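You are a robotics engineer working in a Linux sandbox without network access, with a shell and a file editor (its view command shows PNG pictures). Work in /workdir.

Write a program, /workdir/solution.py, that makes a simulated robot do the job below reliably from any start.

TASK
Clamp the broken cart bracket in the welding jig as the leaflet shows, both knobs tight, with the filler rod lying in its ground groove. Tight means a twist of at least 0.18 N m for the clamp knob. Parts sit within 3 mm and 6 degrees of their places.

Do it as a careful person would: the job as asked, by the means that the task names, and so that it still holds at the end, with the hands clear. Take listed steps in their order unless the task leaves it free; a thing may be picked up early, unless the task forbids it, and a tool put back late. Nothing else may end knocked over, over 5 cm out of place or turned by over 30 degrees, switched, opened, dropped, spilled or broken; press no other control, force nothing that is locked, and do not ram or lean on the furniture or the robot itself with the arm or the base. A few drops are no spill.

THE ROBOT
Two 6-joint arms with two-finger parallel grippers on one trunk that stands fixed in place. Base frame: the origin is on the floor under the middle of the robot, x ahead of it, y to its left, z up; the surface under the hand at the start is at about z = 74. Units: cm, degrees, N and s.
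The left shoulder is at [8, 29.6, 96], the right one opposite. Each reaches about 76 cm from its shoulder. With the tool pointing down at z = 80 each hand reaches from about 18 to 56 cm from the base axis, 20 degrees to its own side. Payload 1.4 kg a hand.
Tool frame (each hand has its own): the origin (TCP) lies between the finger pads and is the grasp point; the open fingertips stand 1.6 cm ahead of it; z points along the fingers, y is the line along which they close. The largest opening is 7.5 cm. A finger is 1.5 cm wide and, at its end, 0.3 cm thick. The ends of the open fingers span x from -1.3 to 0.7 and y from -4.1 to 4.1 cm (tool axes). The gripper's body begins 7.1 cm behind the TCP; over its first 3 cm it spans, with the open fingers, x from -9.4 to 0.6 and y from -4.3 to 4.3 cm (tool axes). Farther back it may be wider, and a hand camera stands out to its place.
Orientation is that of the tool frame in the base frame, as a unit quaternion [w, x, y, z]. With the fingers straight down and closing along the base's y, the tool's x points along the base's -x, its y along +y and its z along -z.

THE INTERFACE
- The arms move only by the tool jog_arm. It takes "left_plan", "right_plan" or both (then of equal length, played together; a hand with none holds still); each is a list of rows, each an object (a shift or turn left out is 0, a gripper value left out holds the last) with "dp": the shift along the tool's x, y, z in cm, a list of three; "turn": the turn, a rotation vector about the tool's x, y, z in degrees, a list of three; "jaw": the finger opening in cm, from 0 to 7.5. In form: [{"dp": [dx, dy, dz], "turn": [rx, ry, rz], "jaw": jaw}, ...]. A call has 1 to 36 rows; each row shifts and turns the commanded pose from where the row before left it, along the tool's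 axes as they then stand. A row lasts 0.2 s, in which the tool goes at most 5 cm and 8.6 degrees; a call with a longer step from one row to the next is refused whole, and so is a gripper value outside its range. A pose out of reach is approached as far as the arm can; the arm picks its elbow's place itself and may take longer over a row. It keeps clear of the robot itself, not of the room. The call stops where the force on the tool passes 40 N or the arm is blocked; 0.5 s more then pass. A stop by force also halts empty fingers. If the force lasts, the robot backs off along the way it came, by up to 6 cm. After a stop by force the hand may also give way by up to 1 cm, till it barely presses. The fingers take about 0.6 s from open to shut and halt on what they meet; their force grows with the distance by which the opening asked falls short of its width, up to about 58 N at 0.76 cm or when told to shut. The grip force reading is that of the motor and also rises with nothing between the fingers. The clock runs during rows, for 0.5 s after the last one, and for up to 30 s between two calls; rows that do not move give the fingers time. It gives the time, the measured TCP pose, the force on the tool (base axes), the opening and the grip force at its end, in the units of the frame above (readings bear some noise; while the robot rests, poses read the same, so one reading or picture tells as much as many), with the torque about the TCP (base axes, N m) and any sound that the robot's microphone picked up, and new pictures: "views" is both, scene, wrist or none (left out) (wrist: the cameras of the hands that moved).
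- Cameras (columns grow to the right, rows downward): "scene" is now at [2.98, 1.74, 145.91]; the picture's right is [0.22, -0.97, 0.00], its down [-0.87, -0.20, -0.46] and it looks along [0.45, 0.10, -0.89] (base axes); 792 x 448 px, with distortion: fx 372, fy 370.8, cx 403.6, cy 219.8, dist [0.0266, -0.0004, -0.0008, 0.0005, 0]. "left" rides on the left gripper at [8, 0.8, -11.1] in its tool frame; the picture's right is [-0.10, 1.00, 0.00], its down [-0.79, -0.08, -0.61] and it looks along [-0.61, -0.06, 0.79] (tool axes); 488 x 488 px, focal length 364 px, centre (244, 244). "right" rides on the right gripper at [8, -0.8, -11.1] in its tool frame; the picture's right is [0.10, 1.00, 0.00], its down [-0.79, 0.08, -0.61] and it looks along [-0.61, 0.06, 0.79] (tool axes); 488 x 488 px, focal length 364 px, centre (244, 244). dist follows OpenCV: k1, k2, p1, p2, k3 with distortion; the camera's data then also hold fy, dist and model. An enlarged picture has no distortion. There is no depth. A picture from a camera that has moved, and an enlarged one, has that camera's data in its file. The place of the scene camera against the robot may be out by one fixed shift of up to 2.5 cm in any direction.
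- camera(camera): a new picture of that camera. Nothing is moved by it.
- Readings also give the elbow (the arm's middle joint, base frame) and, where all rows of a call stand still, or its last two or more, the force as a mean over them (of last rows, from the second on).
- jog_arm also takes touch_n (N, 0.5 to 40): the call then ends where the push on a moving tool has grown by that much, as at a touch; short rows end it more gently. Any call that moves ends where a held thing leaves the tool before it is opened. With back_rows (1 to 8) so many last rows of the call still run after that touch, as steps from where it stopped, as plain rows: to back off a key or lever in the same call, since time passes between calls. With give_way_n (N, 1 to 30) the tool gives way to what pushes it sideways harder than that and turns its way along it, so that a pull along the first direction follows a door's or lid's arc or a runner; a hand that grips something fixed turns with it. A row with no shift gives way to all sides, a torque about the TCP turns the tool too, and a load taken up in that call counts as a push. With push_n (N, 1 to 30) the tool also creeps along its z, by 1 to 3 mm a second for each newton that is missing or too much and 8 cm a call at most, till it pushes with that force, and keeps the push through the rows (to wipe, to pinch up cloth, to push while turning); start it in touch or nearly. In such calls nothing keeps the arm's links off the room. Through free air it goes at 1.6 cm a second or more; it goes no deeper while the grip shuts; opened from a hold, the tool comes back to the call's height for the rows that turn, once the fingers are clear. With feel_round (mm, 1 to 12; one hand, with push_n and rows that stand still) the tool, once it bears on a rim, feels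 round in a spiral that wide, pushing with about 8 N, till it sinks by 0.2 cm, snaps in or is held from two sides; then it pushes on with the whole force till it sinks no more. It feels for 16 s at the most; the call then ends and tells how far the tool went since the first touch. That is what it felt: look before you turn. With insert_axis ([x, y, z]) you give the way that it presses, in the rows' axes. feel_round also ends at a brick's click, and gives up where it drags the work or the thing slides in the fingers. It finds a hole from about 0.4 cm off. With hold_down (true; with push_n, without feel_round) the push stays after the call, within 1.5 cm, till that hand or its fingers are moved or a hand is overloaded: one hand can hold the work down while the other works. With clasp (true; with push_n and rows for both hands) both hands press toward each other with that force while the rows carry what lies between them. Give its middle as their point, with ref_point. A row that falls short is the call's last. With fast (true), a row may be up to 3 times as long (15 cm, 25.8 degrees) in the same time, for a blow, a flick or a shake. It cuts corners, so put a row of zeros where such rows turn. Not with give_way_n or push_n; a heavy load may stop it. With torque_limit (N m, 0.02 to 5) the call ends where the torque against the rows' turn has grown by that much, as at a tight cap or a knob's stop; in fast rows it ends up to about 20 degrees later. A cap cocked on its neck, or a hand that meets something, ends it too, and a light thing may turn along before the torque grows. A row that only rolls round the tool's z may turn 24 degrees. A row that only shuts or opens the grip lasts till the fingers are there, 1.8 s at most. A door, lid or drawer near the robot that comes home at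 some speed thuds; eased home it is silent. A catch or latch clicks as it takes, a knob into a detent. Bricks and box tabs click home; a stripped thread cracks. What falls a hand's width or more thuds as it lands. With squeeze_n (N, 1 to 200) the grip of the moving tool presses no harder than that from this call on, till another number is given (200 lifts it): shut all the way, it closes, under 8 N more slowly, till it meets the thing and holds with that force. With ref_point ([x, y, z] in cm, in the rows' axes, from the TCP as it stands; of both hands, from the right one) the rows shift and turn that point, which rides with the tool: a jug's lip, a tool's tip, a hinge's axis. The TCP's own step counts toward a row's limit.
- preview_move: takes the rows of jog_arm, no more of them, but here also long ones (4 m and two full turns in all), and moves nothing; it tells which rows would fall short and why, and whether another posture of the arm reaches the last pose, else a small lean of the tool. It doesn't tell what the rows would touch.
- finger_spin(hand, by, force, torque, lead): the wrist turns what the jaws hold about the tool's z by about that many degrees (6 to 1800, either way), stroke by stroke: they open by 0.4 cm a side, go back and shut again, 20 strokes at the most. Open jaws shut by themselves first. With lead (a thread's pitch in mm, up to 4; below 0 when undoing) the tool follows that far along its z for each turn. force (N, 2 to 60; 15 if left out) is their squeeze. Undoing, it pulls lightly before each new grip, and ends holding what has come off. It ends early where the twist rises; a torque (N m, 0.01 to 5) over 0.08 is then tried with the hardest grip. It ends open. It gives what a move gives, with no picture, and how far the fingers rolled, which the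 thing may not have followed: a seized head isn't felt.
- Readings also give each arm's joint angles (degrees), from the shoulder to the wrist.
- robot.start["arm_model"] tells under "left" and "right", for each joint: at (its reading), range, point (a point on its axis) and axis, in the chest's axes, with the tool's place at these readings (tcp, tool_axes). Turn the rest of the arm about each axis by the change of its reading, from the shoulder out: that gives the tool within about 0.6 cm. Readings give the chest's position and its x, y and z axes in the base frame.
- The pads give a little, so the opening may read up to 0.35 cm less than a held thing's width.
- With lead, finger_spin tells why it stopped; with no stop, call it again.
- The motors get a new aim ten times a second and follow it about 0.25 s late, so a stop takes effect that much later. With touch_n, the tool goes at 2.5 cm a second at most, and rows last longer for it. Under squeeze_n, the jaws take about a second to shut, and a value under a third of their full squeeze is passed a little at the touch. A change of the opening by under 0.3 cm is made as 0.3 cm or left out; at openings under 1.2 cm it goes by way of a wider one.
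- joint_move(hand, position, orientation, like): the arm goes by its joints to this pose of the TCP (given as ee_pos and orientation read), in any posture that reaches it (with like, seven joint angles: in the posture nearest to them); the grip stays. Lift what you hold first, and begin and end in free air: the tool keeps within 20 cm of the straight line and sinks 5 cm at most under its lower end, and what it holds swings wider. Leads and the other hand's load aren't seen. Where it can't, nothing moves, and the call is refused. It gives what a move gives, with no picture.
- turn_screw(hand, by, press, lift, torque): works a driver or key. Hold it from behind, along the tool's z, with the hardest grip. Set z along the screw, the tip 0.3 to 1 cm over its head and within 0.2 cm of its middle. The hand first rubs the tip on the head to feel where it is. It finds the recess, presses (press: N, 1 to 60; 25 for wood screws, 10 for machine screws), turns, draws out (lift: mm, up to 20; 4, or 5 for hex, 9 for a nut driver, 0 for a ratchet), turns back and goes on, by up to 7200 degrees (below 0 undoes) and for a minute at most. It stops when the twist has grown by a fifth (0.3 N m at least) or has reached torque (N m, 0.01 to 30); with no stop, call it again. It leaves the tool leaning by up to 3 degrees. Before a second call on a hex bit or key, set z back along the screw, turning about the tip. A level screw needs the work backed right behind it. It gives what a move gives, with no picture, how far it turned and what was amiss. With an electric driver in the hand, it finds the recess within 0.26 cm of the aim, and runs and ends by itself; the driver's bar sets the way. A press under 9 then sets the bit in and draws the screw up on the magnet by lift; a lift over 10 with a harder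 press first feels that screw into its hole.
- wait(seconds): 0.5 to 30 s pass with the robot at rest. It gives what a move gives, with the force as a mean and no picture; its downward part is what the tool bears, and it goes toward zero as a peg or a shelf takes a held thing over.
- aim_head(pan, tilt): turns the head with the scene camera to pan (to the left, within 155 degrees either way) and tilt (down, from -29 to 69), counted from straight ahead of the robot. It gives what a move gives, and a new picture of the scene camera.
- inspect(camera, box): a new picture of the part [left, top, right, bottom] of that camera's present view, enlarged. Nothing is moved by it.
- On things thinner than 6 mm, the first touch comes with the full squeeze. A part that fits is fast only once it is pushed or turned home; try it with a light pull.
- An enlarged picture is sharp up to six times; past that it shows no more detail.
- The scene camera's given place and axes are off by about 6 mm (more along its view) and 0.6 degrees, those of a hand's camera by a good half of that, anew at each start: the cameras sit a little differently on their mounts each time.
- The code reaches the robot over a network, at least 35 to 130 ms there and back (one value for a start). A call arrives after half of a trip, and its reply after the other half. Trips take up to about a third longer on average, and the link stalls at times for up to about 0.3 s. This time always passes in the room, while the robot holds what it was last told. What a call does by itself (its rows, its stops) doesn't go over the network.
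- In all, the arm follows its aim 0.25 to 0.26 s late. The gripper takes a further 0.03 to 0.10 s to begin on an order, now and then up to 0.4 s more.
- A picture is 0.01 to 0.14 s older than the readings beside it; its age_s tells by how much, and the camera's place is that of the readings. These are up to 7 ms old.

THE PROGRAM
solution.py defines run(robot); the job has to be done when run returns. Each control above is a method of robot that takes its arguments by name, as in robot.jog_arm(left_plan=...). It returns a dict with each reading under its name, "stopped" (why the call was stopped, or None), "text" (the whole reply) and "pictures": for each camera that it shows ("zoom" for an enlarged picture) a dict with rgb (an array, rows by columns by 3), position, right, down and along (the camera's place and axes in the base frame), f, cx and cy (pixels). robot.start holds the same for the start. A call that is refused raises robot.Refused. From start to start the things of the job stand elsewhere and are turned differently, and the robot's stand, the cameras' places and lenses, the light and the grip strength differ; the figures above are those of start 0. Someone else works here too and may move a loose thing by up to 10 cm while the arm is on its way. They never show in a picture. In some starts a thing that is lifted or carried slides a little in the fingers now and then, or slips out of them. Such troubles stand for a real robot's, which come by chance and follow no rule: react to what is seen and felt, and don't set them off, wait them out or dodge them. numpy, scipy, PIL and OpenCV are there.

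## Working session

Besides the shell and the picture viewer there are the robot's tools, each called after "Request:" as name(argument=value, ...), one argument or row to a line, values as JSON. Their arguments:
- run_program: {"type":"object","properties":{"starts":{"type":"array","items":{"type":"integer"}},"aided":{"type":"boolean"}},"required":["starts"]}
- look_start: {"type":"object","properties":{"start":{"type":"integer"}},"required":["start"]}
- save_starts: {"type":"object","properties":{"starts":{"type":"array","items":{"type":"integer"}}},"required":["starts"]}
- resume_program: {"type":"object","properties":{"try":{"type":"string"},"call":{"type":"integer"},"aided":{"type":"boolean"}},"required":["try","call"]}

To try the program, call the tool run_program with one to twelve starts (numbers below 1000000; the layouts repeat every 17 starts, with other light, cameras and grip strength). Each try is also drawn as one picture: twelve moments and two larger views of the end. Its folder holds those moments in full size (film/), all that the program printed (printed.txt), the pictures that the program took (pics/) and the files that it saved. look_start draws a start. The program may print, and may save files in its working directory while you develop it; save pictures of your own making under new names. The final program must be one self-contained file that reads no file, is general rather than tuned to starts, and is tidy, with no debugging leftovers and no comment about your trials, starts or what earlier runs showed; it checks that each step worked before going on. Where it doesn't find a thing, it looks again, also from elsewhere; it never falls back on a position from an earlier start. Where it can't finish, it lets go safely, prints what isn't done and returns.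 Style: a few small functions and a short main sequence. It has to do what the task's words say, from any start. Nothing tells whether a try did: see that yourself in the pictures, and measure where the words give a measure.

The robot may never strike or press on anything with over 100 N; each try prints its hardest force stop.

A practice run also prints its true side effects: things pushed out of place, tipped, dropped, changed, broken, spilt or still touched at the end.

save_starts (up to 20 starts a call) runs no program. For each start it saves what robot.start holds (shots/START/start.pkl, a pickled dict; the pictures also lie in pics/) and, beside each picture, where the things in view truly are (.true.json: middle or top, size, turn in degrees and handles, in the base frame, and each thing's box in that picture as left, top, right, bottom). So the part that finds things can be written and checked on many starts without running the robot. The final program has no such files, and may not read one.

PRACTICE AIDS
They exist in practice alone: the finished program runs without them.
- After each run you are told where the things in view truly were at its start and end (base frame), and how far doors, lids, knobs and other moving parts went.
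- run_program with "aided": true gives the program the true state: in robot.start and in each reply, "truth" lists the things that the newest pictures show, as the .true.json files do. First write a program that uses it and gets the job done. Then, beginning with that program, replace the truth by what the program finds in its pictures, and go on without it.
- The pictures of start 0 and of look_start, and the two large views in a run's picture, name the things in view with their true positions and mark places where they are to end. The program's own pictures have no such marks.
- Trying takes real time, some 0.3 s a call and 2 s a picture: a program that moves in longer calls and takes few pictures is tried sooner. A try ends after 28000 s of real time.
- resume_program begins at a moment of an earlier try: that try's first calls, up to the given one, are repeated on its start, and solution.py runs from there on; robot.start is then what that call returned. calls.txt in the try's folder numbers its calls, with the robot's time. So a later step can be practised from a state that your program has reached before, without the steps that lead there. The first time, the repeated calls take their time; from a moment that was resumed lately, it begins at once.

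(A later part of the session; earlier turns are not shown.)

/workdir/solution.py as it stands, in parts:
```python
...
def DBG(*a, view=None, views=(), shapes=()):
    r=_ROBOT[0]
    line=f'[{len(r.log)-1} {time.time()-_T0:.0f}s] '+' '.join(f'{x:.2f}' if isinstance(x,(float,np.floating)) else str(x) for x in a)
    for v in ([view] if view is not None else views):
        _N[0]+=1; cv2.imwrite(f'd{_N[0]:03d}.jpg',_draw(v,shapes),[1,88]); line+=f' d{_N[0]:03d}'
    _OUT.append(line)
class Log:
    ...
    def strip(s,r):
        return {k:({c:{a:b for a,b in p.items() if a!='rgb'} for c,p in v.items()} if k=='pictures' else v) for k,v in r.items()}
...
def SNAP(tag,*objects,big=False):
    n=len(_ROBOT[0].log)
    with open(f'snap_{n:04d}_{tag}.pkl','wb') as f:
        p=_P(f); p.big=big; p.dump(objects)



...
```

```bash
cd /workdir; cat src/i_handle.py src/j_knob.py src/k_hunt.py src/l_main.py
```

```text
# ---------------------------------------------------------------- picking up and putting in

def locate(bench, arm, thing, expected, distance):
    """Where a thing shows from the hand, found by way of its holder if it is in one."""
    slot, shape = (thing.seat[1], bench.filled(thing.seat[0])) if thing.seat else (np.eye(4), thing.shape)
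    view, turns = arm.look(), (-8, 0, 8) if distance > 1 else (0,)
    others = Shape() if thing.seat else bench.scene(thing).at(expected @ inv(thing.pose))
    seen, score, _ = sweep(shape, expected @ inv(slot), view, spread([0.7, 0.7, 3], distance / 2), distance, turns, others)
    DBG('   locate', thing.kind, score, motion_between(expected, seen @ slot), view=view, shapes=[shape.at(seen)])
    if score < 0.3:
        raise Trouble(f"the {thing.kind} is not where it was")
    if thing.seat:
        seen, _, _ = fit(thing.shape, seen @ slot, [view], spread(1, 0.05), 0.2, thing.seat[0].shape.at(seen))
    return seen


def approach(bench, arm, thing, grasp, opening):
    """Bring the hand to a pose in a thing's frame, by sight. Gives the thing's pose."""
    seen = thing.pose
    above = apply(seen, thing.shape.corners())[:, 2].max() - apply(seen @ grasp, FINGERS[1].corners())[:, 2].min()
    travel(bench, arm, raised(seen @ grasp, above + 3), jaw=opening, rest=8)
    for distance, height in ((2.5, above + 0.7), (0.5, 0)):
        seen = locate(bench, arm, thing, seen, distance)
        arm.nudge(raised(seen @ grasp, height))
    if norm(motion_between(arm.pose, seen @ grasp)[3:]) > 0.15:
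        arm.nudge(seen @ grasp)
    return seen


def pick(bench, move):
    arm, thing = move.arm, move.thing
    seen = approach(bench, arm, thing, move.start, move.opening)
    off = motion_between(np.eye(4), inv(arm.pose) @ seen @ move.start)
    thing.hold = moved(np.eye(4), off * (0, 1, 0, 1, 0, 1)) @ inv(move.grasp)
    arm.grip(0)
    DBG('   gripped', arm.opening, move.width, move.span, off, arm.force)
    if not max(move.width - 0.55, 0.2) < arm.opening < max(move.span, move.width) + 0.35:
        arm.grip(move.opening)
        raise Trouble(f"the fingers missed the {thing.kind}")
    arm.load, thing.seat = thing, None
    arm.nudge(raised(arm.pose, 3))


def push(bench, move):
    approach(bench, move.arm, move.thing, move.start, 0)
    move.arm.nudge(pose(1.2 * (move.end - move.thing.pose)[:3, 3]) @ move.arm.pose, pace=0.15)
    bench.record(move.thing, move.end)


def on_jig(bench, view, distance):
    """Put a picture's camera pose right by the jig in it. Gives whether the jig was seen."""
    seen, score, _ = sweep(bench.fixture(), bench.jig, view, spread(1.5, 1), distance)
    if score > 0.35:
        view.camera = bench.jig @ inv(seen) @ view.camera
    else: DBG('      NOT on jig', score, view=view, shapes=[bench.fixture().at(seen)])
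    return score > 0.35


def sight_hand(bench, arm, distance=0.5):
    """The true pose of a hand over the jig, and the picture that shows it."""
    view = arm.look()
    if arm.load:
        view.screen += arm.load.shape.at(arm.pose @ arm.load.hold)
    if not (on_jig(bench, view, distance) or on_jig(bench, view, 3)):
        raise Trouble("the hand does not see the jig")
    hand = view.camera @ inv(arm.mount)
    view.screen = (fingers(arm.opening) + PALM).at(hand)
    return hand, view


def measure(bench, arm):
    """Look at a held part over the jig from both hands, to learn its hold. Gives its true pose."""
    SNAP('measure', bench, arm)
    thing = arm.load
    hand, own = sight_hand(bench, arm, 1.5)
    expected, fixture = hand @ thing.hold, bench.fixture().at(bench.jig)
    far = bench.other(arm).look(expected[:3, 3] / 2 + bench.jig[:3, 3] / 2, 20)
    far.screen = own.screen + CAMERA_BOX.at(hand) + thing.shape.at(expected)
    views = [own, far] if on_jig(bench, far, 2.5) else [own]
    far.screen = own.screen + CAMERA_BOX.at(hand)
    seen, score = fuse(thing.shape, expected, views, spread(2.5, 0.35), 0.9, fixture)
    DBG('   measure', score, 'slid', motion_between(thing.hold, inv(hand) @ seen), 'hand', motion_between(arm.pose, hand), views=views, shapes=[fixture, thing.shape.at(seen)])
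    if score < 0.4:
        raise Trouble(f"the {thing.kind} is not seen in the hand")
    thing.hold = inv(hand) @ seen
    return seen


def held_pose(bench, arm):
    return sight_hand(bench, arm)[0] @ arm.load.hold


def line_up(bench, arm, target):
    """Bring a held part to a pose over the jig. Gives its true pose."""
    thing, seen = arm.load, measure(bench, arm)
    lever = 0.5 * norm(thing.shape.corners()[:, :2]).max()
    for k in range(8):
        miss = motion_between(seen, target)
        miss[2] *= PERIOD.get(thing.kind, 360) > 90
        off = norm(miss[3:5]) + lever * np.radians(abs(miss[2]))
        DBG('      miss', miss, off)
        if off < 0.05 + 0.01 * k and abs(miss[5]) < 0.25 and norm(miss[:2]) < 0.8:
            break
        gain = 1 if norm(miss[3:]) > 0.5 else np.r_[0.7, 0.7, 0.8, 0.8, 0.8, 0.4]
        arm.nudge(arm.pose @ thing.hold @ inv(seen) @ moved(seen, gain * miss) @ inv(thing.hold))
        seen = held_pose(bench, arm)
    return seen


def sink(arm, depth):
    """Lower the aim slowly. Gives by how much the hand stayed behind."""
    start = arm.pose
    if not arm.nudge(raised(start, -depth), start, pace=0.1):
        return np.inf
    DBG('      sink', depth, motion_between(start, arm.pose), arm.force, arm.moment)
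    return depth - start[2, 3] + arm.pose[2, 3]


def lower(arm, depth):
    """Sink in small steps, by that much or till the held part bears on something; then ease off."""
    steps, lag = max(int(np.ceil(depth / 0.6)), 1), 0
    for _ in range(steps):
        lag += sink(arm, depth / steps)
        if lag > 0.55:
            break
    if 0.4 < lag < np.inf:
        sink(arm, 0.2 - lag)


def corner_first(bench, arm, over):
    """Dip a corner of the block into the pocket, slide it against the walls and level it there."""
    def tipped(inset, height, share=1):
        corner = bench.jig @ pose(apply(inv(bench.jig) @ over, arm.load.shape.corners()).min(0))
        return corner @ pose((inset, inset, height), rot([9 * share, -5 * share, 0])) @ inv(corner) @ over

    seen = line_up(bench, arm, tipped(0.3, 0.3))
    dipped, cornered, sunk = (arm.pose @ arm.load.hold @ inv(seen) @ T @ inv(arm.load.hold)
                                  for T in (tipped(0.3, -0.35), tipped(-0.45, -0.35), tipped(-0.4, -0.8, 0)))
    for target, origin in ((dipped, None), (dipped, None), (cornered, dipped), (sunk, cornered)):
        arm.nudge(target, origin, pace=0.1)
        DBG('      corner', motion_between(target, arm.pose), arm.force)


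def enter(bench, arm, goal, entry):
    """Start a held part into its place, which it meets this far over the goal. Gives how far is left."""
    kind = arm.load.kind
    hover = pose((-9 * (kind == "rod"), 0, entry + 2.5)) @ goal    # the dark rod shows only before the bright plate
    travel(bench, arm, hover @ inv(arm.load.hold), rest=8)
    if kind == "block":
        corner_first(bench, arm, raised(goal, entry))
    else:
        seen = line_up(bench, arm, raised(goal, entry + 0.4))
        sink(arm, seen[2, 3] - goal[2, 3] - max(entry - 0.7, -0.25))
    seen = held_pose(bench, arm)
    DBG('      at', motion_between(raised(goal, entry), seen))
    return seen[2, 3] - goal[2, 3]


def place(bench, arm, goal, entry):
    """Put a held part into its place, and let go once it is seen to be well in."""
    for _ in range(3):
        depth = enter(bench, arm, goal, entry)
        if depth < max(entry - 0.25, 0.3):
            lower(arm, depth + 0.1)
            seen = held_pose(bench, arm)
            DBG('      down', motion_between(goal, seen))
            if seen[2, 3] - goal[2, 3] < max(entry / 2, 0.65):
                return arm.grip(arm.opening + 0.9)
    raise Trouble(f"the {arm.load.kind} does not go in")


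def put_down(bench, arm, spot):
    """Set a held thing on the table."""
    thing = arm.load
    travel(bench, arm, raised(spot, 2) @ inv(thing.hold), rest=6)
    view = arm.look()
    seen, score = fuse(thing.shape, arm.pose @ thing.hold, [view], spread(2.5, 0.35), 0.9)
    DBG('   put down', score, motion_between(thing.hold, inv(arm.pose) @ seen), view=view, shapes=[thing.shape.at(seen)])
    if score > 0.45:
        thing.hold = inv(arm.pose) @ seen
    spot = levelled(thing.kind, arm.pose @ thing.hold)
    spot = raised(spot, TABLE - apply(spot, thing.shape.corners())[:, 2].min())
    arm.nudge(raised(spot, 0.6) @ inv(thing.hold))
    lower(arm, (arm.pose @ thing.hold)[2, 3] - spot[2, 3] + 0.4)
    arm.grip(arm.opening + 1.5)
    bench.record(thing, spot)
# ---------------------------------------------------------------- the knobs

TIGHT = 0.33    # N m as read: twice what is asked, since the joints' friction shows in the reading


def swing(arm, seat, grasp, start, end, **options):
    """Turn the hand about the axis of a knob, following its thread."""
    angles = np.linspace(start, end, int(abs(end - start) / 7) + 2)[1:]
    aims = [arm.reading_for(seat @ flat(z=PITCH * angle / 360, yaw=angle) @ grasp) for angle in angles]
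    done = arm.follow([arm.aim, *path_between(arm.aim, aims[0], 1.4), *aims[1:]], **options)
    DBG('      swing', round(start), round(end), done, arm.force, arm.moment, arm.opening)
    return done


def start_thread(bench, arm, goal, entry):
    """Set a held knob on its stud and turn it, till it holds against a light pull."""
    for _ in range(3):
        enter(bench, arm, goal, entry)
        hold = arm.load.hold
        seat = flat(*(arm.truly(arm.aim) @ hold)[:3, 3], heading(arm.pose @ hold))
        swing(arm, seat, inv(hold), 0, -STROKE)
        if sink(arm, -1.1) < -0.68:
            sink(arm, 0.9)
            arm.grip(5)
            return swing(arm, seat, inv(hold), -STROKE, 0)
    raise Trouble("the knob does not take its thread")


def sight_knob(bench, arm, knob):
    """Measure how far a knob is screwed on. Gives its pose as the arm has to take it."""
    hand, view = sight_hand(bench, arm)
    seen, score, _ = fit(knob.shape, knob.pose, [view], spread([0.3, 0.3, 8], [0.02, 0.02, 0.2]), 0.3)
    DBG('   knob', score, motion_between(knob.pose, seen), seen[2, 3] - TABLE, view=view, shapes=[knob.shape.at(seen)])
    if score > 0.3:
        knob.pose = raised(knob.pose, seen[2, 3] - knob.pose[2, 3])
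    return arm.pose @ inv(hand) @ knob.pose


def turn_knob(arm, seat, grasp):
    """One stroke, in small steps from where the twist rises. Yields the twist after each of those."""
    if not swing(arm, seat, grasp, 0, -STROKE - 1, jaw=0, torque_limit=0.25):
        for angle in np.arange(heading(inv(seat) @ arm.pose @ inv(grasp)), 4 - STROKE, -6):
            swing(arm, seat, grasp, angle, angle - 6, rest=3)
            yield arm.moment[2]


def tighten(bench, arm, knob, grasp):
    """Screw a knob down until two readings have shown it tight."""
    tight = 0
    for stroke in range(50):
        if stroke % 5 == 0:
            seat = sight_knob(bench, arm, knob)
            arm.nudge(seat @ grasp)
            arm.aim = arm.reading_for(seat @ grasp)
        for twist in turn_knob(arm, seat, grasp):
            tight += twist > TIGHT
            if tight == 2:
                knob.pose = knob.pose @ flat(yaw=heading(inv(seat) @ arm.pose @ inv(grasp)))
                return arm.grip(5)
        swing(arm, seat, grasp, -STROKE, 0, jaw=5)
        seat, knob.pose = (raised(T, -PITCH * STROKE / 360) for T in (seat, knob.pose))
    raise Trouble("the knob does not get tight")
# ---------------------------------------------------------------- what has fallen or is missing

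def close_views(bench, thing, place):
    """Pictures of a place: from the head, and from two sides from the nearer hand."""
    side = int(place[1] < 0)
    arm, planner, views = bench.arms[side], Planner(bench, thing), [bench.look(place, 20)]
    for turns in ((35, 15, 0), (-35, -15)):
        tools = np.array([arm.viewpoint(place, bearing(place - arm.base) + turn, tilt, 27)
                          for turn in turns for tilt in (15, -5, -25)])
        for T in tools[planner.costs(tools, np.zeros(len(tools)), 1)[side] < 5]:
            if confirmed(arm, T):
                travel(bench, arm, T, jaw=7.5, rest=8)
                views.append(arm.look())
                break
    travel(bench, arm, arm.home)
    return views


def guesses(thing, shape, view, place):
    """Poses that explain a picture, for each way in which the thing may lie and for several heights."""
    eye = view.camera[:3, 3]
    for rest in rests(thing.kind):
        found = [T for _, T in search(shape.at(rest), 360, view, place[:2], 6)]
        for T in found[:1] + [T for T in found if abs(T - found[0]).max() > 0.7][:1]:
            sight = eye - T[:3, 3]
            yield from (pose(sight * height / sight[2]) @ T @ rest for height in (0, 1.5, 3, 4.5))


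def examine(bench, thing, place):
    """The score and the pose of the best match for a thing that lies in any way near a place."""
    shape, scene, views = bench.filled(thing), bench.scene(thing), close_views(bench, thing, place)
    SNAP('examine', bench, thing, place, [(view.camera, view.screen) for view in views], big=True)
    heights, points = height_map(scene), surface(shape, 0.7)
    twins = [t.pose[:3, 3] for t in bench.things if t.seen and t.kind == thing.kind]

    def gap(T):
        return room(heights, T[None], points)[0]

    def possible(T, slack):
        return (gap(T) < slack and apply(T, points)[:, 2].min() > TABLE - slack
                and all(norm(T[:3, 3] - twin) > 1 for twin in twins))

    starts = [T for view in views[:2] for T in guesses(thing, shape, view, place)] + [thing.pose] * (thing.pose is not None)
    results = [fuse(shape, T, views, spread([8, 8, 4], 1), 1.5, scene, 0.15) for T in starts if possible(T, 1.2)]
    T, score = max((result for result in results if possible(result[0], 0.7)), key=lambda result: result[1], default=(None, 0))
    if score:
        DBG('   examined', thing.kind, place, score, T[:3, 3], T[2, :3], gap(T), len(results), views=views, shapes=[shape.at(T)])
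        if norm(motion_between(T, levelled(thing.kind, T))[:3]) < 5:
            T = levelled(thing.kind, T)
        T = raised(T, -gap(T) if gap(T) > -0.7 else 0)
    return score, T


def hunt(bench, thing):
    """Look closely where a thing was last, then at what is new on the table, then at all that is unexplained."""
    last = (bench.jig if thing.pose is None else thing.pose @ pose(thing.shape.middle()))[:2, 3]
    unexplained = ~bench.table.bare & ~grown(bench.taken(), 0.4)
    new, old = (sorted(bench.table.spots(unexplained & cells, 2), key=lambda spot: norm(spot - last))
                for cells in (bench.once_bare, ~bench.once_bare))
    visited, best = [], (0.5, None)
    for place in [last] * (thing.pose is not None) + new + old[:4] + [bench.jig[:2, 3]]:
        if best[0] < 0.6 and all(norm(place - other) > 4 for other in visited):
            visited.append(place)
            best = max(best, examine(bench, thing, np.r_[place, TABLE + 1]), key=lambda result: result[0])
    bench.record(thing, best[1])
    thing.doubtful = False
    bench.clutter = bench.table.clutter(bench.taken())
# ---------------------------------------------------------------- the job

def withdraw(bench, arm):
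    arm.nudge(raised(arm.pose, 4))
    travel(bench, arm, arm.home, rest=4)


def in_place(thing, T, goal):
    period = PERIOD.get(thing.kind, 360)
    askew = abs((heading(T) - heading(goal) + period / 2) % period - period / 2) if period > 90 else 0
    return norm(T[:3, 3] - goal[:3, 3]) < 0.3 and T[2, 2] > np.cos(np.radians(5)) and askew < 5


def seated(bench, thing):
    """Whether a part shows in its place, to the head and to the hands."""
    SNAP('seated', bench, thing)
    middle, fixture = bench.jig[:3, 3] + 2 * UP, bench.fixture(thing).at(bench.jig)
    views = [eye.look(middle, 20) for eye in (bench, *bench.arms)]
    views = [view for view in views if on_jig(bench, view, 2.5)]
    seen, score, _ = fit(thing.shape, thing.pose, views, spread(2, 0.3), 0.5, fixture)
    DBG('SEATED', thing.kind, score, motion_between(thing.pose, seen), views=views, shapes=[fixture, thing.shape.at(seen)])
    return score > 0.5 and in_place(thing, seen, thing.pose)


def candidates(bench, kind):
    """The loose parts of a kind that are seen. One that has gone astray comes first."""
    bench.survey()
    things = [thing for thing in bench.things if thing.kind == kind and not thing.placed]
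    for thing in things:
        if thing.astray():
            hunt(bench, thing)
            if thing.seen:
                return [thing]
    for thing in things:
        if not any(thing.seen for thing in things) and not thing.astray():
            hunt(bench, thing.seat[0] if thing.seat else thing)
    if not any(thing.seen for thing in things):
        raise Trouble(f"no {kind} is to be seen")
    return [thing for thing in things if thing.seen]


def advance(bench, kind, goal, entry):
    """Make the best next move for a step of the leaflet. Gives the move once the part is in its place."""
    things, goals = candidates(bench, kind), goal_poses(bench, kind, goal)
    SNAP('plan', bench, kind, goal, entry, big=True)
    if kind != "knob" and in_place(things[0], things[0].pose, bench.jig @ goal):
        return Move(0, things[0])
    entry += TABLE - goals[0][2, 3]
    move = min((Planner(bench, thing).plan(goals, entry + 1.5) for thing in things), key=lambda move: move.cost)
    if move.cost == np.inf:
        things[0].doubtful = True
        raise Trouble(f"the {kind} is out of reach")
    arm, thing = move.arm, move.thing
    if move.grasp is None:
        DBG('STEP push', arm.name, move.cost, tool_numbers(thing.pose @ move.start), move.end[:3, 3] - thing.pose[:3, 3])
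        push(bench, move)
        return withdraw(bench, arm)
    DBG('STEP', kind, arm.name, move.cost, tool_numbers(thing.pose @ move.start), tool_numbers(move.end @ move.grasp), 'twist', norm(motion_between(move.start, move.grasp)[:3]), move.grasp[:3, 3], move.opening)
    thing.failed.append((arm, move.grasp))
    pick(bench, move)
    if not move.final:
        put_down(bench, arm, move.end)
    elif kind == "knob":
        start_thread(bench, arm, move.end, entry)
        thing.pose = move.end
        return move
    else:
        place(bench, arm, move.end, entry)
        thing.pose = bench.jig @ goal
    thing.failed.pop()
    withdraw(bench, arm)
    return move if move.final and seated(bench, thing) else None


def set_aside(bench, arm):
    """Put what a hand holds on the nearest free spot, or else on what is under it."""
    planner, grasp = Planner(bench, arm.load), inv(arm.load.hold)
    spots = planner.spots(True)
    costs = planner.costs(spots @ grasp, np.full(len(spots), arm.opening), 3)[bench.arms.index(arm)]
    costs += 5 * (spots[:, 2, 2] < 0.9) + norm(spots[:, :3, 3] - arm.pose[:3, 3]) / 20
    for k in np.argsort(costs)[:20]:
        if costs[k] < np.inf and confirmed(arm, spots[k] @ grasp):
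            return put_down(bench, arm, spots[k])
    lower(arm, arm.pose[2, 3] - TABLE)
    arm.load.pose = arm.pose @ arm.load.hold
    arm.grip(arm.opening + 1.5)


def clear_hands(bench):
    """Set down what a hand still holds, and bring both hands out of the way."""
    for arm, _ in itertools.product(bench.arms, range(3)):
        try:
            if arm.load:
                set_aside(bench, arm)
            if norm(motion_between(arm.pose, arm.home)[3:]) > 5:
                arm.grip(arm.opening + 1)
                withdraw(bench, arm)
        except (Trouble, bench.robot.Refused) as trouble:
            DBG('TROUBLE in clearing', trouble)
            continue


def bring_in(bench, kind, goal, entry):
    """Get a part into its place, with fresh tries where something goes wrong. Gives the last move."""
    troubles = []
    for _ in range(14):
        try:
            move = advance(bench, kind, goal, entry)
            if move:
                return move
        except (Trouble, bench.robot.Refused) as trouble:
            DBG('TROUBLE', trouble)
            troubles.append(str(trouble))
            if len(troubles) > 5 or troubles.count(troubles[-1]) > 3:
                raise
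            clear_hands(bench)
    raise Trouble(f"the {kind} does not get into its place")


def carry_out(bench, kind, goal, entry):
    move = bring_in(bench, kind, goal, entry)
    if kind == "knob":
        tighten(bench, move.arm, move.thing, move.grasp)
        withdraw(bench, move.arm)
    move.thing.placed, move.thing.pose = True, flat(*(bench.jig @ goal)[:3, 3], heading(move.thing.pose))


@logged
def run(robot):
    bench, steps = Bench(robot), list(STEPS)
    try:
        for arm in bench.arms:
            arm.move(arm.home, rest=4)
        bench.find_jig()
        for arm in bench.arms:
            calibrate(bench, arm)
        while steps:
            carry_out(bench, *steps[0])
            steps.pop(0)
        print("Done.")
    except (Trouble, robot.Refused) as trouble:
        clear_hands(bench)
        print(f"Not done ({trouble}):", ", ".join(kind for kind, _, _ in steps))
```

```bash
cd /workdir; cat build.py dbg.py dev.py ed.py st.py t8.py; cat x7.py
```

```text
import glob,sys
parts=[open(f).read().strip('\n') for f in sorted(glob.glob('src/[a-y]_*.py'))]
extra=[open(f).read() for f in sys.argv[1:]]
open('solution.py','w').write('\n\n\n'.join(parts[:1]+[open('dbg.py').read()]+parts[1:]+extra).rstrip('\n')+'\n')
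import pickle, time, os, traceback
np.set_printoptions(precision=2, suppress=True, linewidth=200)
_N = [0]; _OUT = []; _ROBOT = [None]; _T0 = time.time()
def _draw(view, shapes, scale=1.5):
    im=cv2.resize(np.clip(view.image[:,:,::-1]*1.3,0,255).astype(np.uint8),None,fx=scale,fy=scale,interpolation=cv2.INTER_CUBIC)
    for i,s in enumerate(shapes):
        uv=view.pixels(view.visible(s,sum([x for x in shapes if x is not s],Shape()))[:,:3])
        for p in (uv+0.5)*scale-0.5: cv2.circle(im,tuple((p*16).round().astype(int).tolist()),8,[(0,255,0),(0,255,255),(255,0,255),(255,255,0)][i%4],-1,cv2.LINE_AA,4)
    return im
def DBG(*a, view=None, views=(), shapes=()):
    r=_ROBOT[0]
    line=f'[{len(r.log)-1} {time.time()-_T0:.0f}s] '+' '.join(f'{x:.2f}' if isinstance(x,(float,np.floating)) else str(x) for x in a)
    for v in ([view] if view is not None else views):
        _N[0]+=1; cv2.imwrite(f'd{_N[0]:03d}.jpg',_draw(v,shapes),[1,88]); line+=f' d{_N[0]:03d}'
    _OUT.append(line)
class Log:
    def __init__(s,robot):
        s.r=robot; s.Refused=robot.Refused; s.start=robot.start; s.log=[('start',{},s.strip(robot.start))]; s.spent={}; s.truth={}
    def strip(s,r):
        return {k:({c:{a:b for a,b in p.items() if a!='rgb'} for c,p in v.items()} if k=='pictures' else v) for k,v in r.items()}
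    def __getattr__(s,n):
        f=getattr(s.r,n)
        def g(**k):
            t=time.time(); r=f(**k); s.log.append((n,k,s.strip(r))); e=s.spent.setdefault(n,[0,0]); e[0]+=1; e[1]+=time.time()-t
            if r.get('stopped'): DBG('   stop',n,r['stopped'])
            return r
        return g
def logged(f):
    def run(robot):
        robot=_ROBOT[0]=Log(robot)
        try: f(robot)
        except Exception: DBG(traceback.format_exc()); print(traceback.format_exc()[-600:])
        finally:
            DBG('spent',{k:(v[0],round(v[1])) for k,v in robot.spent.items()})
            pickle.dump(robot.log,open('log.pkl','wb')); open('dbg.txt','w').write('\n'.join(_OUT)+'\n')
    return run
class _P(pickle.Pickler):
    def persistent_id(s,o):
        if isinstance(o,Log): return 'robot'
        if isinstance(o,type) and globals().get(o.__name__) is o and o.__module__==_P.__module__: return 'class:'+o.__name__
        if isinstance(o,Shape):
            for k,v in SHAPES.items():
                if v is o: return 'shape:'+k
        if isinstance(o,np.ndarray) and o.size>100000 and not (s.big and o.shape[:2]==CELLS.shape[:2]): return 'big'
        if isinstance(o,list) and o and isinstance(o[0],np.ndarray) and o[0].size>100000: return 'big'
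def SNAP(tag,*objects,big=False):
    n=len(_ROBOT[0].log)
    with open(f'snap_{n:04d}_{tag}.pkl','wb') as f:
        p=_P(f); p.big=big; p.dump(objects)
import pickle,glob,cv2,os,json,time,numpy as np
from mont import mont
np.set_printoptions(precision=2,suppress=True,linewidth=170)
def DBG(*a,**k): pass
def logged(f): return f
for _f in sorted(glob.glob('/workdir/src/[a-y]_*.py')): exec(compile(open(_f).read(),_f,'exec'))
def load(run,rgb=True):
    L=pickle.load(open(f'runs/{run}/log.pkl','rb'))
    files={}
    for f in sorted(glob.glob(f'runs/{run}/pics/*.png'),key=lambda f:int(os.path.basename(f).split('_')[0])):
        files.setdefault(f.split('_')[-1][:-4],[]).append(f)
    for e in L:
        if not isinstance(e[2],dict): continue
        for c,p in e[2].get('pictures',{}).items():
            p['file']=files[c].pop(0)
            if rgb: p['rgb']=cv2.imread(p['file'])[:,:,::-1].copy()
    return L
def picfile(f): return {**json.load(open(f+'.json')),'rgb':cv2.imread(f+'.png')[:,:,::-1]}
NAME={'backing block':'block','heel bar':'heel','locating pin':'pin','round bracket half':'round','square bracket half':'square','clamp strap':'strap','filler rod':'rod','clamp knob':'knob','pin block':'pin block','rod rest':'rod rest'}
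def true_pose(t):
    k=NAME[t['name']]; T=flat(*t['centre'][:2],t['foot_top_z'][0],t['yaw']+90+{'square':180,'knob':-18}.get(k,0))
    return k,T@pose({'round':[0,3.14,0],'square':[0,3.06,0],'strap':[0.36,0,0]}.get(k,[0,0,0]))
def draw(view,shapes,scale=2,others=None,crop=None):
    im=cv2.resize(np.clip(view.image[:,:,::-1]*1.3,0,255).astype(np.uint8),None,fx=scale,fy=scale,interpolation=cv2.INTER_CUBIC)
    for i,s in enumerate(shapes):
        o=sum([x for x in shapes if x is not s],others or Shape())
        uv=view.pixels(view.visible(s,o)[:,:3])
        for p in (uv+0.5)*scale-0.5: cv2.circle(im,tuple((p*16).round().astype(int).tolist()),8,[(0,255,0),(0,255,255),(255,0,255),(255,255,0)][i%4],-1,cv2.LINE_AA,4)
    if crop is not None:
        c=(view.pixels(np.array(crop[0]))*scale).astype(int); r=int(crop[1]*view.scale(crop[0])*scale)
        im=cv2.getRectSubPix(im,(2*r,2*r),tuple(map(float,c)))
    return im
def plot(series,out='v/a.png',w=1300,h=170):
    ims=[]
    for ys in series:
        im=np.full((h,w,3),255,np.uint8); lo=min(np.min(y) for y in ys); hi=max(np.max(y) for y in ys)+1e-9
        for y,c in zip(ys,[(255,0,0),(0,0,255),(0,150,0),(0,0,0)]):
            p=np.c_[np.linspace(50,w-5,len(y)),h-8-(np.array(y)-lo)/(hi-lo)*(h-16)].astype(np.int32)
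            cv2.polylines(im,[p],False,c,1,cv2.LINE_AA)
            for q in p: cv2.circle(im,tuple(q.tolist()),2,c,-1)
        cv2.putText(im,f'{hi:.2f}',(0,14),0,.45,0); cv2.putText(im,f'{lo:.2f}',(0,h-4),0,.45,0); im[-1]=0; ims.append(im)
    cv2.imwrite(out,np.vstack(ims))
def SNAP(*a,**k): pass
class Replay:
    Refused=RuntimeError
    def __init__(s,L,n): s.L=L; s.n=n; s.start=L[0][2]
    def __getattr__(s,name):
        def g(**k):
            if name=='preview_move': return {'text':''}
            while s.L[s.n][0]=='preview_move': s.n+=1
            e=s.L[s.n]; s.n+=1; assert e[0]==name,(e[0],name)
            for p in e[2].get('pictures',{}).values(): p['rgb']=cv2.imread(p['file'])[:,:,::-1].copy()
            return e[2]
        return g
_LOGS={}
def snap(path):
    run=path.split('/')[1]
    if run not in _LOGS: _LOGS[run]=load(run,False)
    robot=Replay(_LOGS[run],int(os.path.basename(path).split('_')[1]))
    class U(pickle.Unpickler):
        def persistent_load(s,i): return robot if i=='robot' else globals()[i[6:]] if i.startswith('class:') else SHAPES[i[6:]] if i.startswith('shape:') else None
        def find_class(s,m,n): return globals()[n] if n in ('Bench','Arm','Thing','View','Shape','Overview') else super().find_class(m,n)
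    out=U(open(path,'rb')).load()
    for a in out[0].arms: a.lens['rgb']=np.zeros((488,488,3),np.uint8)
    return out
def sub(f,a,b,n=1):
    f='/workdir/'+(f if '.' in f else __import__('glob').glob('src/'+f+'_*.py')[0])
    s=open(f).read(); assert a in s,(f,a); open(f,'w').write(s.replace(a,b) if n==0 else s.replace(a,b,n))
def fn(f,name,new):
    """replace a top-level def / method by name"""
    import re
    f='/workdir/'+__import__('glob').glob('src/'+f+'_*.py')[0]
    s=open(f).read(); m=re.search(r'^( *)def '+name+r'\(',s,re.M); assert m,(f,name)
    ind=m.group(1); e=re.search(r'\n\n+(?= {0,%d}\S)'%len(ind),s[m.start():])
    end=m.start()+e.start() if e else len(s.rstrip('\n'))
    if new.strip(): open(f,'w').write(s[:m.start()]+new.strip('\n')+s[end:])
    else: open(f,'w').write(s[:m.start()]+s[end:].lstrip('\n'))
import sys,glob,re
for f in sorted(glob.glob(f'runs/{sys.argv[1]}_start*/dbg.txt'),key=lambda f:int(f.split('start')[1].split('/')[0])):
    out=[];cur=None
    for l in open(f):
        l=l.split('] ',1)[-1].strip()
        if l.startswith('STEP'): w=l.split(); out.append(f' {w[1][:3]}.{w[2][0]}')
        elif l.startswith('FETCH'): out.append(' FETCH')
        elif l.startswith('at '): out.append('+')
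        elif l.startswith('put down'): out.append('v')
        elif l.startswith('TROUBLE'): out.append(f'!({l[8:].replace("the ","")})')
        elif l.startswith('DROP'): out.append('DROP')
        elif l.startswith('NOT on'): out.append('N')
        elif l.startswith('UNSEATED'): out.append('U')
        elif l.startswith('Traceback'): out.append('CRASH')
        elif l.startswith('stop') and 'torque grew' not in l: out.append('S')
    print(f.split('start')[1].split('/')[0]+':',''.join(out))
from dev import *
import sys,types
SRC={k:f'026_start{k}' for k in (0,1,2,3,7,8,9,10,11,13)}|{4:'023_start21',5:'023_start22',6:'023_start23',12:'023_start29',14:'023_start31',15:'023_start32',16:'023_start33'}
def world(k):
    b=snap(sorted(glob.glob(f'runs/{SRC[k]}/snap_*plan*'))[0])[0]
    if not hasattr(b,'table'):
        b.table=types.SimpleNamespace(bare=b.bare)
        for t in b.things: t.seen=t.pose is not None; t.failed=[]
        for a in b.arms: a.home=a.pose
    for t in b.things: t.doubtful=False
    return b
def solve(b,kind,goal,entry,only=None):
    s=''
    for n in range(5):
        goals=goal_poses(b,kind,goal)
        m=min((Planner(b,t).plan(goals,entry+1.5+TABLE-goals[0][2,3]) for t in b.things if t.kind==kind and not t.placed and only in (None,t)),key=lambda m:m.cost)
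        if m.cost==np.inf: t=[t for t in b.things if t.kind==kind and not t.placed][0]; s+='INF>'; break
        t=m.thing
        if m.grasp is None: s+=f'PUSH{m.arm.name[0]}{(m.end-t.pose)[:2,3]}:{m.cost:.1f}>'; t.pose=m.end; continue
        tw=norm(motion_between(m.start,m.grasp)[:3]); a,e=tool_numbers(t.pose@m.start),tool_numbers(m.end@m.grasp)
        if m.cost>4 or not m.final or n: s+=f'{m.arm.name[0]}{a[4]:.0f}'+(f'/{e[4]:.0f}' if abs(e[4]-a[4])>3 else '')+(f'T{tw:.0f}' if tw>1 else '')+f':{m.cost:.1f}>'
        t.pose=m.end; t.seat=None
        if m.final: break
    t.pose=b.jig@goal; t.placed=True
    return kind[:3]+' '+s[:-1]+' | ' if s else ''
if __name__=='__main__':
  for k in sorted(SRC)[int(sys.argv[1])::2]:
    b=world(k); t0=time.time()
    print(k,''.join(solve(b,*step) for step in STEPS),round(time.time()-t0),flush=True)
@logged
def run(robot):
    bench = Bench(robot)
    for arm in bench.arms:
        arm.move(arm.home, rest=4)
    bench.find_jig()
    arm = bench.arms[0]
    calibrate(bench, arm)
    for tilt in (50, 55, 60, 68):
        arm.move(tool((64, 38, 90), 8, tilt), rest=8, jaw=4)
        arm.move(tool((64, 38, 75.5 + max(0, (tilt - 47) * 0.25) + 2), 8, tilt), rest=8)
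        if tilt == 55:
            cv2.imwrite('side.png', bench.arms[1].look(np.array([55, 38, 80]), 30).image[:, :, ::-1].clip(0, 255))
        lag = 0
        for k in range(30):
            lag += sink(arm, 0.3)
            T = arm.pose
            DBG(tilt, tool_numbers(T), 'lag', lag, 'tips', apply(T, fingers(4).corners())[:, 2].min() - 74, 'cam', apply(T, CAMERA_BOX.corners())[:, 2].min() - 74, arm.force, arm.moment)
            if lag > 0.9:
                break
        arm.nudge(raised(arm.pose, 4))
    arm.move(arm.home)
```

```bash
cd /workdir; cat > final.py <<'EOF'
import glob,re,sys
parts=[open(f).read().strip('\n') for f in sorted(glob.glob('src/[a-y]_*.py'))]
text='\n\n\n'.join(parts)+'\n'
lines=[l for l in text.split('\n') if not re.match(r'\s*(DBG\(|else: DBG\(|SNAP\(|@logged)',l)]
text='\n'.join(lines)
text=text.replace('''as trouble:
            continue''',''':
            continue''').replace('Refused) :','Refused):')
assert 'DBG' not in text and 'SNAP' not in text
open(sys.argv[1] if len(sys.argv)>1 else 'solution.py','w').write(text)
compile(text,'solution.py','exec')
print(len(lines),'lines; longest',max(map(len,lines)))
EOF
python3 final.py /tmp/tidy.py; python3 -m pyflakes /tmp/tidy.py 2>&1 | head; python3 st.py 028; python3 st.py 026; cat t25.py; cat t24.py; df -h /workdir | tail -1; du -sh runs
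```

```text
1628 lines; longest 130
python3.13: No module named pyflakes
1:  blo.l+ pin.l+ pin.l+ hee.l!(heel is not where it was) hee.rv hee.l+ rou.l+ squ.r+ str.l+ str.l+ kno.l+ kno.r+ rod.l+
2:  blo.r+ pin.l++ pin.l+ hee.r+ rou.r+ squ.r+ str.lv str.r+ str.l+ kno.r+ kno.r+ rod.r+
3:  blo.r+ pin.lv pin.r+ pin.l+ hee.r+ rou.l+ squ.r+ str.l+ pus.l str.l+ kno.r+ kno.lS!(left arm did not get to where it should) kno.r+ rod.r+
13:  blo.l+ pin.l++ pin.l+ hee.rv hee.l+ rou.l+ squ.r+ str.l+ str.lv str.r+ kno.l+ kno.r!(fingers missed knob)!(knob is out of reach)!(knob is out of reach)!(knob is out of reach)!(knob is out of reach)
20:  blo.r!(block is not where it was) blo.r+ pin.lv pin.r+ pin.l+ hee.r+ rou.l+ squ.r+ str.l+!(strap is out of reach) pus.l str.l+ kno.r+ kno.lS!(left arm did not get to where it should) kno.rv kno.r+ rod.r+
22:  blo.l+ pin.l+ pin.l+ hee.r+ rou.l+ squ.rv squ.r+ str.lv str.l+ str.l+ kno.l+ kno.r+ rod.l+
29:  blo.r+ pin.l+ pin.l+ hee.r+ rou.l+ squ.r+ str.l!(strap is not where it was) str.lv str.r+ str.lv str.r+ kno.r+ kno.r+ rod.r+
30:  blo.l+ pin.l++ pin.l+ hee.rv hee.l+!(left arm did not get to where it should)v hee.l+ rou.l+ squ.r+ str.l+ str.lv str.r+ kno.l+ kno.rv kno.r+ rod.r+
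31:  blo.l+ pin.l+ pin.l+ hee.r+ rou.l+ squ.r+ str.l++ str.r+ kno.r+ kno.r+ rod.r+
33:  blo.lv blo.l+ pin.l+ pin.l+ hee.r+ rou.l++ squ.r+ str.l+ str.lv str.r+ kno.l+ kno.r+ rod.r+
39:  blo.l+ pin.l+ pin.l+ hee.r+ rou.l+ squ.rv squ.r+ str.l+ str.lv str.l++ kno.l+ kno.r+ rod.l+
0:  blo.l+ pin.l+ pin.l+ hee.r+ rou.l+ squ.rv squ.r+ str.l+ str.lv str.r+ kno.r+ kno.r+ rod.r+
1:  blo.l+ pin.l+ pin.l+ hee.l+ rou.l+ squ.rv squ.r!(square is not where it was) squ.r+ str.l+ str.lv str.l+ kno.l++ kno.l+S!(in clearing left arm did not get to where it should)
2:  blo.r+++!(block does not go in)v blo.l+ pin.l+ pin.l+ hee.r+ rou.l+ squ.r+ str.l!(strap is not where it was) str.lv str.r+ str.l+ kno.r+ kno.r+ rod.r+
3:  blo.r+ pin.lv pin.r+ pin.l+ hee.r+ rou.l+ squ.r+ str.l+!(strap is out of reach)!(strap is out of reach)!(strap is out of reach)!(strap is out of reach)
6:  blo.l+ pin.l+ pin.l+ hee.r!(heel is not where it was) hee.rv hee.r+ rou.lv rou.l+ squ.r+ str.r+ str.lv str.r+ kno.r+ kno.r+ rod.r+
7:  blo.l+ pin.lv pin.r+ pin.l+ hee.r+ rou.l+ squ.rv squ.r+ str.l+ str.r+ kno.r!(knob is not where it was) kno.r+ kno.r+ rod.r+
8:  blo.l+ pin.l+ pin.l+ hee.rv hee.l+ rou.l+ squ.l+ str.lv str.l+ str.lv str.r+ kno.r+ kno.rv kno.r+ rod.r+
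9:  blo.l++ pin.r+ pin.l+ hee.r+ rou.l+ squ.r+ str.l+ str.lv str.r+ kno.r+ kno.r+ rod.r+
10:  blo.r++ pin.lv pin.r+ pin.l+ hee.rv hee.r+ rou.l+ squ.r+ str.l+ str.l+ kno.r+ kno.r+ rod.r+
11:  blo.l+ pin.l+ pin.l+ hee.l+ rou.l+ squ.r+ str.l+ str.r+ kno.r+ kno.r+ rod.r+
13:  blo.l+ pin.l+ pin.l+ hee.rv hee.l++!(left arm did not get to where it should)v hee.l+++!(heel does not go in)v hee.l!(left arm did not get to where it should)v hee.lv hee.lv hee.lv hee.l+!(left arm did not get to where it should)v hee.rv hee.rv hee.rv hee.lv hee.lv hee.lv
from dev import *
for s,n in ((3,637),(20,669)):
    L=load(f'028_start{s}',False); r=L[n][2]; print(r['left_ee_pos'],r['left_elbow'],r['left_joint angles'],r['left_wrist_force'])
    b=snap([f for f in sorted(glob.glob(f'runs/028_start{s}/snap_*plan*')) if int(f.split('_')[-2])<n][-1])[0]
    a=b.arms[0]; print('home elbow',posture(1,a.read)[0][2:4], 'wall y',[CELLS[0,:,1][(b.clutter[i]>TALL)&(CELLS[0,:,1]>20)][:1] for i in (0,100,160,200)],[CELLS[0,:,1][(b.clutter[i]>TALL)&(CELLS[0,:,1]<-20)][-1:] for i in (0,100,160,200)])
    for T in path_between(a.pose,tool((22.5,-21,87),-104,40))[:12]: print('  ',tool_numbers(T)[:4],posture(1,T)[0][2],posture(1,T)[0][3])
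# all elbows in runs
for d in sorted(glob.glob('runs/02[68]_start*')):
    L=pickle.load(open(d+'/log.pkl','rb')); E=np.array([e[2]['left_elbow'] for e in L if 'left_elbow' in e[2]]); print(d[5:],E[E[:,1].argmax()],end='; ')
from t8 import *
b=world(13); t0=time.time()
print(''.join(solve(b,*step) for step in STEPS),round(time.time()-t0),flush=True)
/dev/vda        252G  7.5G   74G  10% /
5.3G	runs
```

```bash
cd /workdir; ls runs | tr '\n' ' '; ls runs/028_start3 | grep -v '^d[0-9]' | head -60; ls runs/028_start3/film
```

```text
002_start0 003_start0 004_start0 004_start13 005_start0 006_start0 007_start1 007_start10 007_start14 007_start15 007_start2 007_start3 007_start5 007_start6 007_start8 007_start9 008_start0 008_start3 008_start8 009_start0 009_start3 010_start0 011_start15 012_start15 013_start15 014_start15 015_start15 015_start5 016_start15 017_start15 018_start15 019_start15 020_start11 020_start14 020_start15 020_start4 020_start5 020_start6 021_start0 021_start8 021_start9 022_start0 022_start9 023_start21 023_start22 023_start23 023_start29 023_start31 023_start32 023_start33 023_start38 023_start39 023_start40 023_start48 023_start49 024_start0 024_start1 024_start10 024_start11 024_start13 024_start2 024_start3 024_start7 024_start8 024_start9 025_start13 026_start0 026_start1 026_start10 026_start11 026_start13 026_start2 026_start3 026_start6 026_start7 026_start8 026_start9 027_start0 028_start1 028_start13 028_start2 028_start20 028_start22 028_start29 028_start3 028_start30 028_start31 028_start33 028_start39 calls.txt
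dbg.txt
film
film.png
log.pkl
pics
printed.txt
snap_0049_plan.pkl
snap_0062_measure.pkl
snap_0087_seated.pkl
snap_0094_plan.pkl
snap_0133_examine.pkl
snap_0133_plan.pkl
snap_0146_measure.pkl
snap_0160_seated.pkl
snap_0167_plan.pkl
snap_0181_measure.pkl
snap_0197_seated.pkl
snap_0204_plan.pkl
snap_0217_measure.pkl
snap_0237_seated.pkl
snap_0244_plan.pkl
snap_0257_measure.pkl
snap_0283_seated.pkl
snap_0290_plan.pkl
snap_0302_measure.pkl
snap_0325_seated.pkl
snap_0332_plan.pkl
snap_0345_measure.pkl
snap_0363_seated.pkl
snap_0370_plan.pkl
snap_0386_plan.pkl
snap_0399_measure.pkl
snap_0419_seated.pkl
snap_0426_plan.pkl
snap_0488_measure.pkl
snap_0583_plan.pkl
snap_0646_plan.pkl
snap_0690_measure.pkl
snap_0779_plan.pkl
snap_0791_measure.pkl
snap_0809_seated.pkl
solution.py
00_0s.png
01_40s.png
02_68s.png
03_126s.png
04_192s.png
05_269s.png
06_340s.png
07_475s.png
08_658s.png
09_859s.png
10_954s.png
11_1078s.png
```

View /workdir/runs/028_start3/film.png

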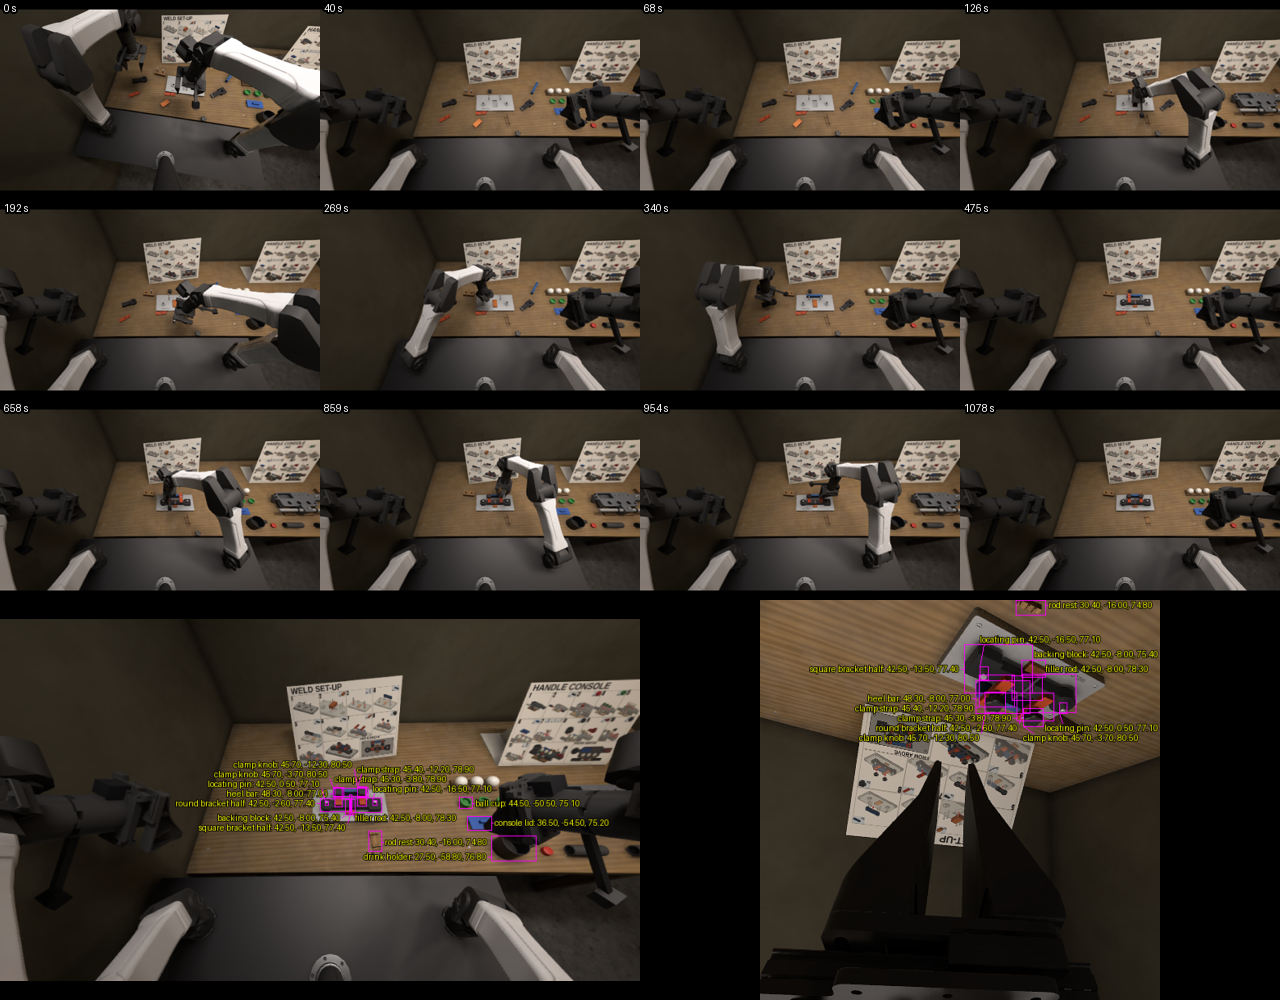

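```bash
cd /workdir; python3 t25.py; grep -n -A14 'STEP knob left' runs/028_start3/dbg.txt | cut -c1-220
```

```text
[21.66, 19.22, 101.17] [-7.4, 37.3, 115.98] [28.5, -40.8, 0.0, 127.6, 58.8, 79.2, -14.4] [-1.1, 0.1, -1.2]
home elbow [[ -5.81  23.69 117.45]
 [ 13.89  34.22 129.16]] wall y [array([43.75]), array([43.75]), array([43.75]), array([43.75])] [array([-54.25]), array([-56.25]), array([-52.5]), array([-61.75])]
   [ 22.05  30.27 106.31 -27.58] [ -7.8   25.74 116.65] [ 13.27  32.24 128.9 ]
   [ 22.07  28.11 105.5  -30.8 ] [ -9.05  28.01 116.04] [ 13.01  30.93 127.91]
   [ 22.09  25.74 104.6  -34.33] [ -9.64  30.87 115.62] [ 12.91  29.61 126.83]
   [ 22.11  23.09 103.61 -38.27] [ -9.28  33.95 115.51] [ 13.07  28.17 125.68]
   [ 22.14  20.13 102.49 -42.69] [ -7.91  36.61 115.85] [ 13.51  26.43 124.43]
   [ 22.17  16.85 101.26 -47.57] [ -5.79  38.27 116.69] [ 14.18  24.26 123.11]
   [ 22.2   13.3   99.92 -52.88] [ -3.28  38.64 117.94] [ 14.97  21.65 121.7 ]
   [ 22.23   9.53  98.5  -58.49] [ -0.69  37.71 119.41] [ 15.82  18.67 120.22]
   [ 22.27   5.66  97.04 -64.26] [  1.83  35.69 120.8 ] [ 16.69  15.42 118.71]
   [ 22.3    1.78  95.58 -70.04] [  4.14  32.9  121.83] [ 17.55  12.05 117.22]
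   [ 22.33  -1.98  94.16 -75.65] [  6.17  29.71 122.35] [ 18.38   8.65 115.77]
   [ 22.36  -5.54  92.82 -80.95] [  7.89  26.47 122.32] [ 19.17   5.34 114.42]
[21.14, 19.96, 101.18] [-8.8, 37.29, 114.88] [26.4, -44.4, 0.0, 129.3, 59.0, 78.2, -15.0] [1.4, 2.7, -1.2]
home elbow [[ -5.48  22.62 117.26]
 [ 13.22  34.64 129.16]] wall y [array([42.25]), array([42.5]), array([42.25]), array([42.25])] [array([-55.75]), array([-57.]), array([-52.]), array([-55.25])]
   [ 21.82  29.83 106.36 -27.85] [ -8.39  26.26 116.31] [ 12.78  31.76 128.87]
   [ 21.85  27.69 105.54 -31.06] [ -9.47  28.74 115.75] [ 12.57  30.54 127.88]
   [ 21.88  25.34 104.65 -34.58] [ -9.82  31.7  115.4 ] [ 12.54  29.3  126.82]
   [ 21.91  22.72 103.65 -38.51] [ -9.21  34.73 115.38] [ 12.78  27.89 125.67]
   [ 21.95  19.78 102.53 -42.91] [ -7.67  37.21 115.8 ] [ 13.28  26.16 124.44]
   [ 22.    16.53 101.29 -47.78] [ -5.49  38.65 116.7 ] [ 13.99  23.98 123.13]
   [ 22.04  13.    99.95 -53.06] [ -3.01  38.83 117.98] [ 14.8   21.38 121.72]
   [ 22.09   9.27  98.53 -58.65] [ -0.48  37.77 119.45] [ 15.66  18.41 120.24]
   [ 22.15   5.43  97.06 -64.4 ] [  1.96  35.67 120.83] [ 16.54  15.2  118.73]
   [ 22.2    1.59  95.6  -70.16] [  4.21  32.84 121.85] [ 17.41  11.85 117.23]
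   [ 22.25  -2.14  94.18 -75.75] [  6.2   29.65 122.35] [ 18.26   8.49 115.79]
   [ 22.29  -5.67  92.84 -81.03] [  7.9   26.41 122.32] [ 19.07   5.22 114.43]
026_start0 [ 16.49  34.21 120.69]; 026_start1 [ 30.    36.   109.41]; 026_start10 [ 22.2   35.48 117.69]; 026_start11 [ 28.82  33.89 111.89]; 026_start13 [ 20.8   32.01 119.01]; 026_start2 [ 14.01  31.1  121.7 ]; 026_start3 [ 15.5   30.29 121.29]; 026_start6 [ 23.5   32.21 117.29]; 026_start7 [ 29.02  30.4  111.89]; 026_start8 [ 24.52  36.81 115.61]; 026_start9 [ 10.89  28.7  122.2 ]; 028_start1 [ 26.79  37.52 113.2 ]; 028_start13 [ 29.33  29.72 111.6 ]; 028_start2 [ 17.19  31.6  120.7 ]; 028_start20 [ -8.69  37.3  115.  ]; 028_start22 [ 20.79  36.6  118.2 ]; 028_start29 [ 14.31  30.3  121.6 ]; 028_start3 [ -7.4   37.3  115.98]; 028_start30 [ 28.7   29.81 112.4 ]; 028_start31 [ 18.89  29.51 119.99]; 028_start33 [ 28.89  35.5  111.3 ]; 028_start39 [ 20.08  36.9  118.62]; 299:[635 1005s] STEP knob left 3.03 [  22.56  -21.27   76.62 -104.08   40.      0.  ] [  29.98   -4.83   76.62 -102.     40.     -0.  ] twist 0.00 [0.82 0.14 2.62] 5.21
300-[635 1005s]    travel left [  22.56  -21.27   80.92 -104.08   40.      0.  ] hits 1 3 cruise 87.08
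301-[637 1007s]    stop jog_arm stopped in row 8 (left hand): the arm was blocked; the commanded pose is now the measured one
302-[637 1007s]    short ['stopped in row 8 (left hand): the arm was blocked; the commanded pose is now the measured one'] [ -2.61  -1.45 -58.92   0.41 -39.45 -20.77]
303-[637 1007s] TROUBLE the left arm did not get to where it should
304-[639 1009s]    travel left [ 22.  32. 107. -25.  36.   0.] hits 0 3 cruise 107.00
305-[679 1024s] STEP knob right 4.39 [ 22.12 -21.97  76.7   39.92  -5.    -0.  ] [ 47.05 -12.82  82.8  -17.73  -5.    -0.  ] twist 0.00 [-0.01  0.14  2.7 ] 5.21
306-[679 1024s]    travel right [ 22.12 -21.97  81.    39.92  -5.    -0.  ] hits 0 3 cruise 81.05
307-[682 1027s]    locate knob 0.67 [ 0.01 -0.11 -0.3   0.01  0.08  0.21] d091
308-[684 1029s]    locate knob 0.67 [ 0.22 -0.13 -0.14  0.02 -0.03  0.09] d092
309-[686 1030s]    gripped 3.23 3.41 3.41 [-0.16  0.19 -0.22 -0.1  -0.05  0.07] [ 0.6  0.  -0.5]
310-[687 1032s]    travel right [ 46.96 -12.79  85.51 -17.73  -4.81   0.  ] hits 0 3 cruise 86.34
311-[691 1039s]    measure 0.67 slid [-0.58  1.58 -0.25  0.08  0.04  0.08] hand [-0.2  -0.48  0.24 -0.45  0.03 -0.25] d093 d094
312-[691 1040s]       miss [-0.87 -0.84 -0.    0.24 -0.06 -1.88] 0.25
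313-[693 1042s]       miss [-0.45  0.55 -0.   -0.07  0.06 -0.15] 0.09
```

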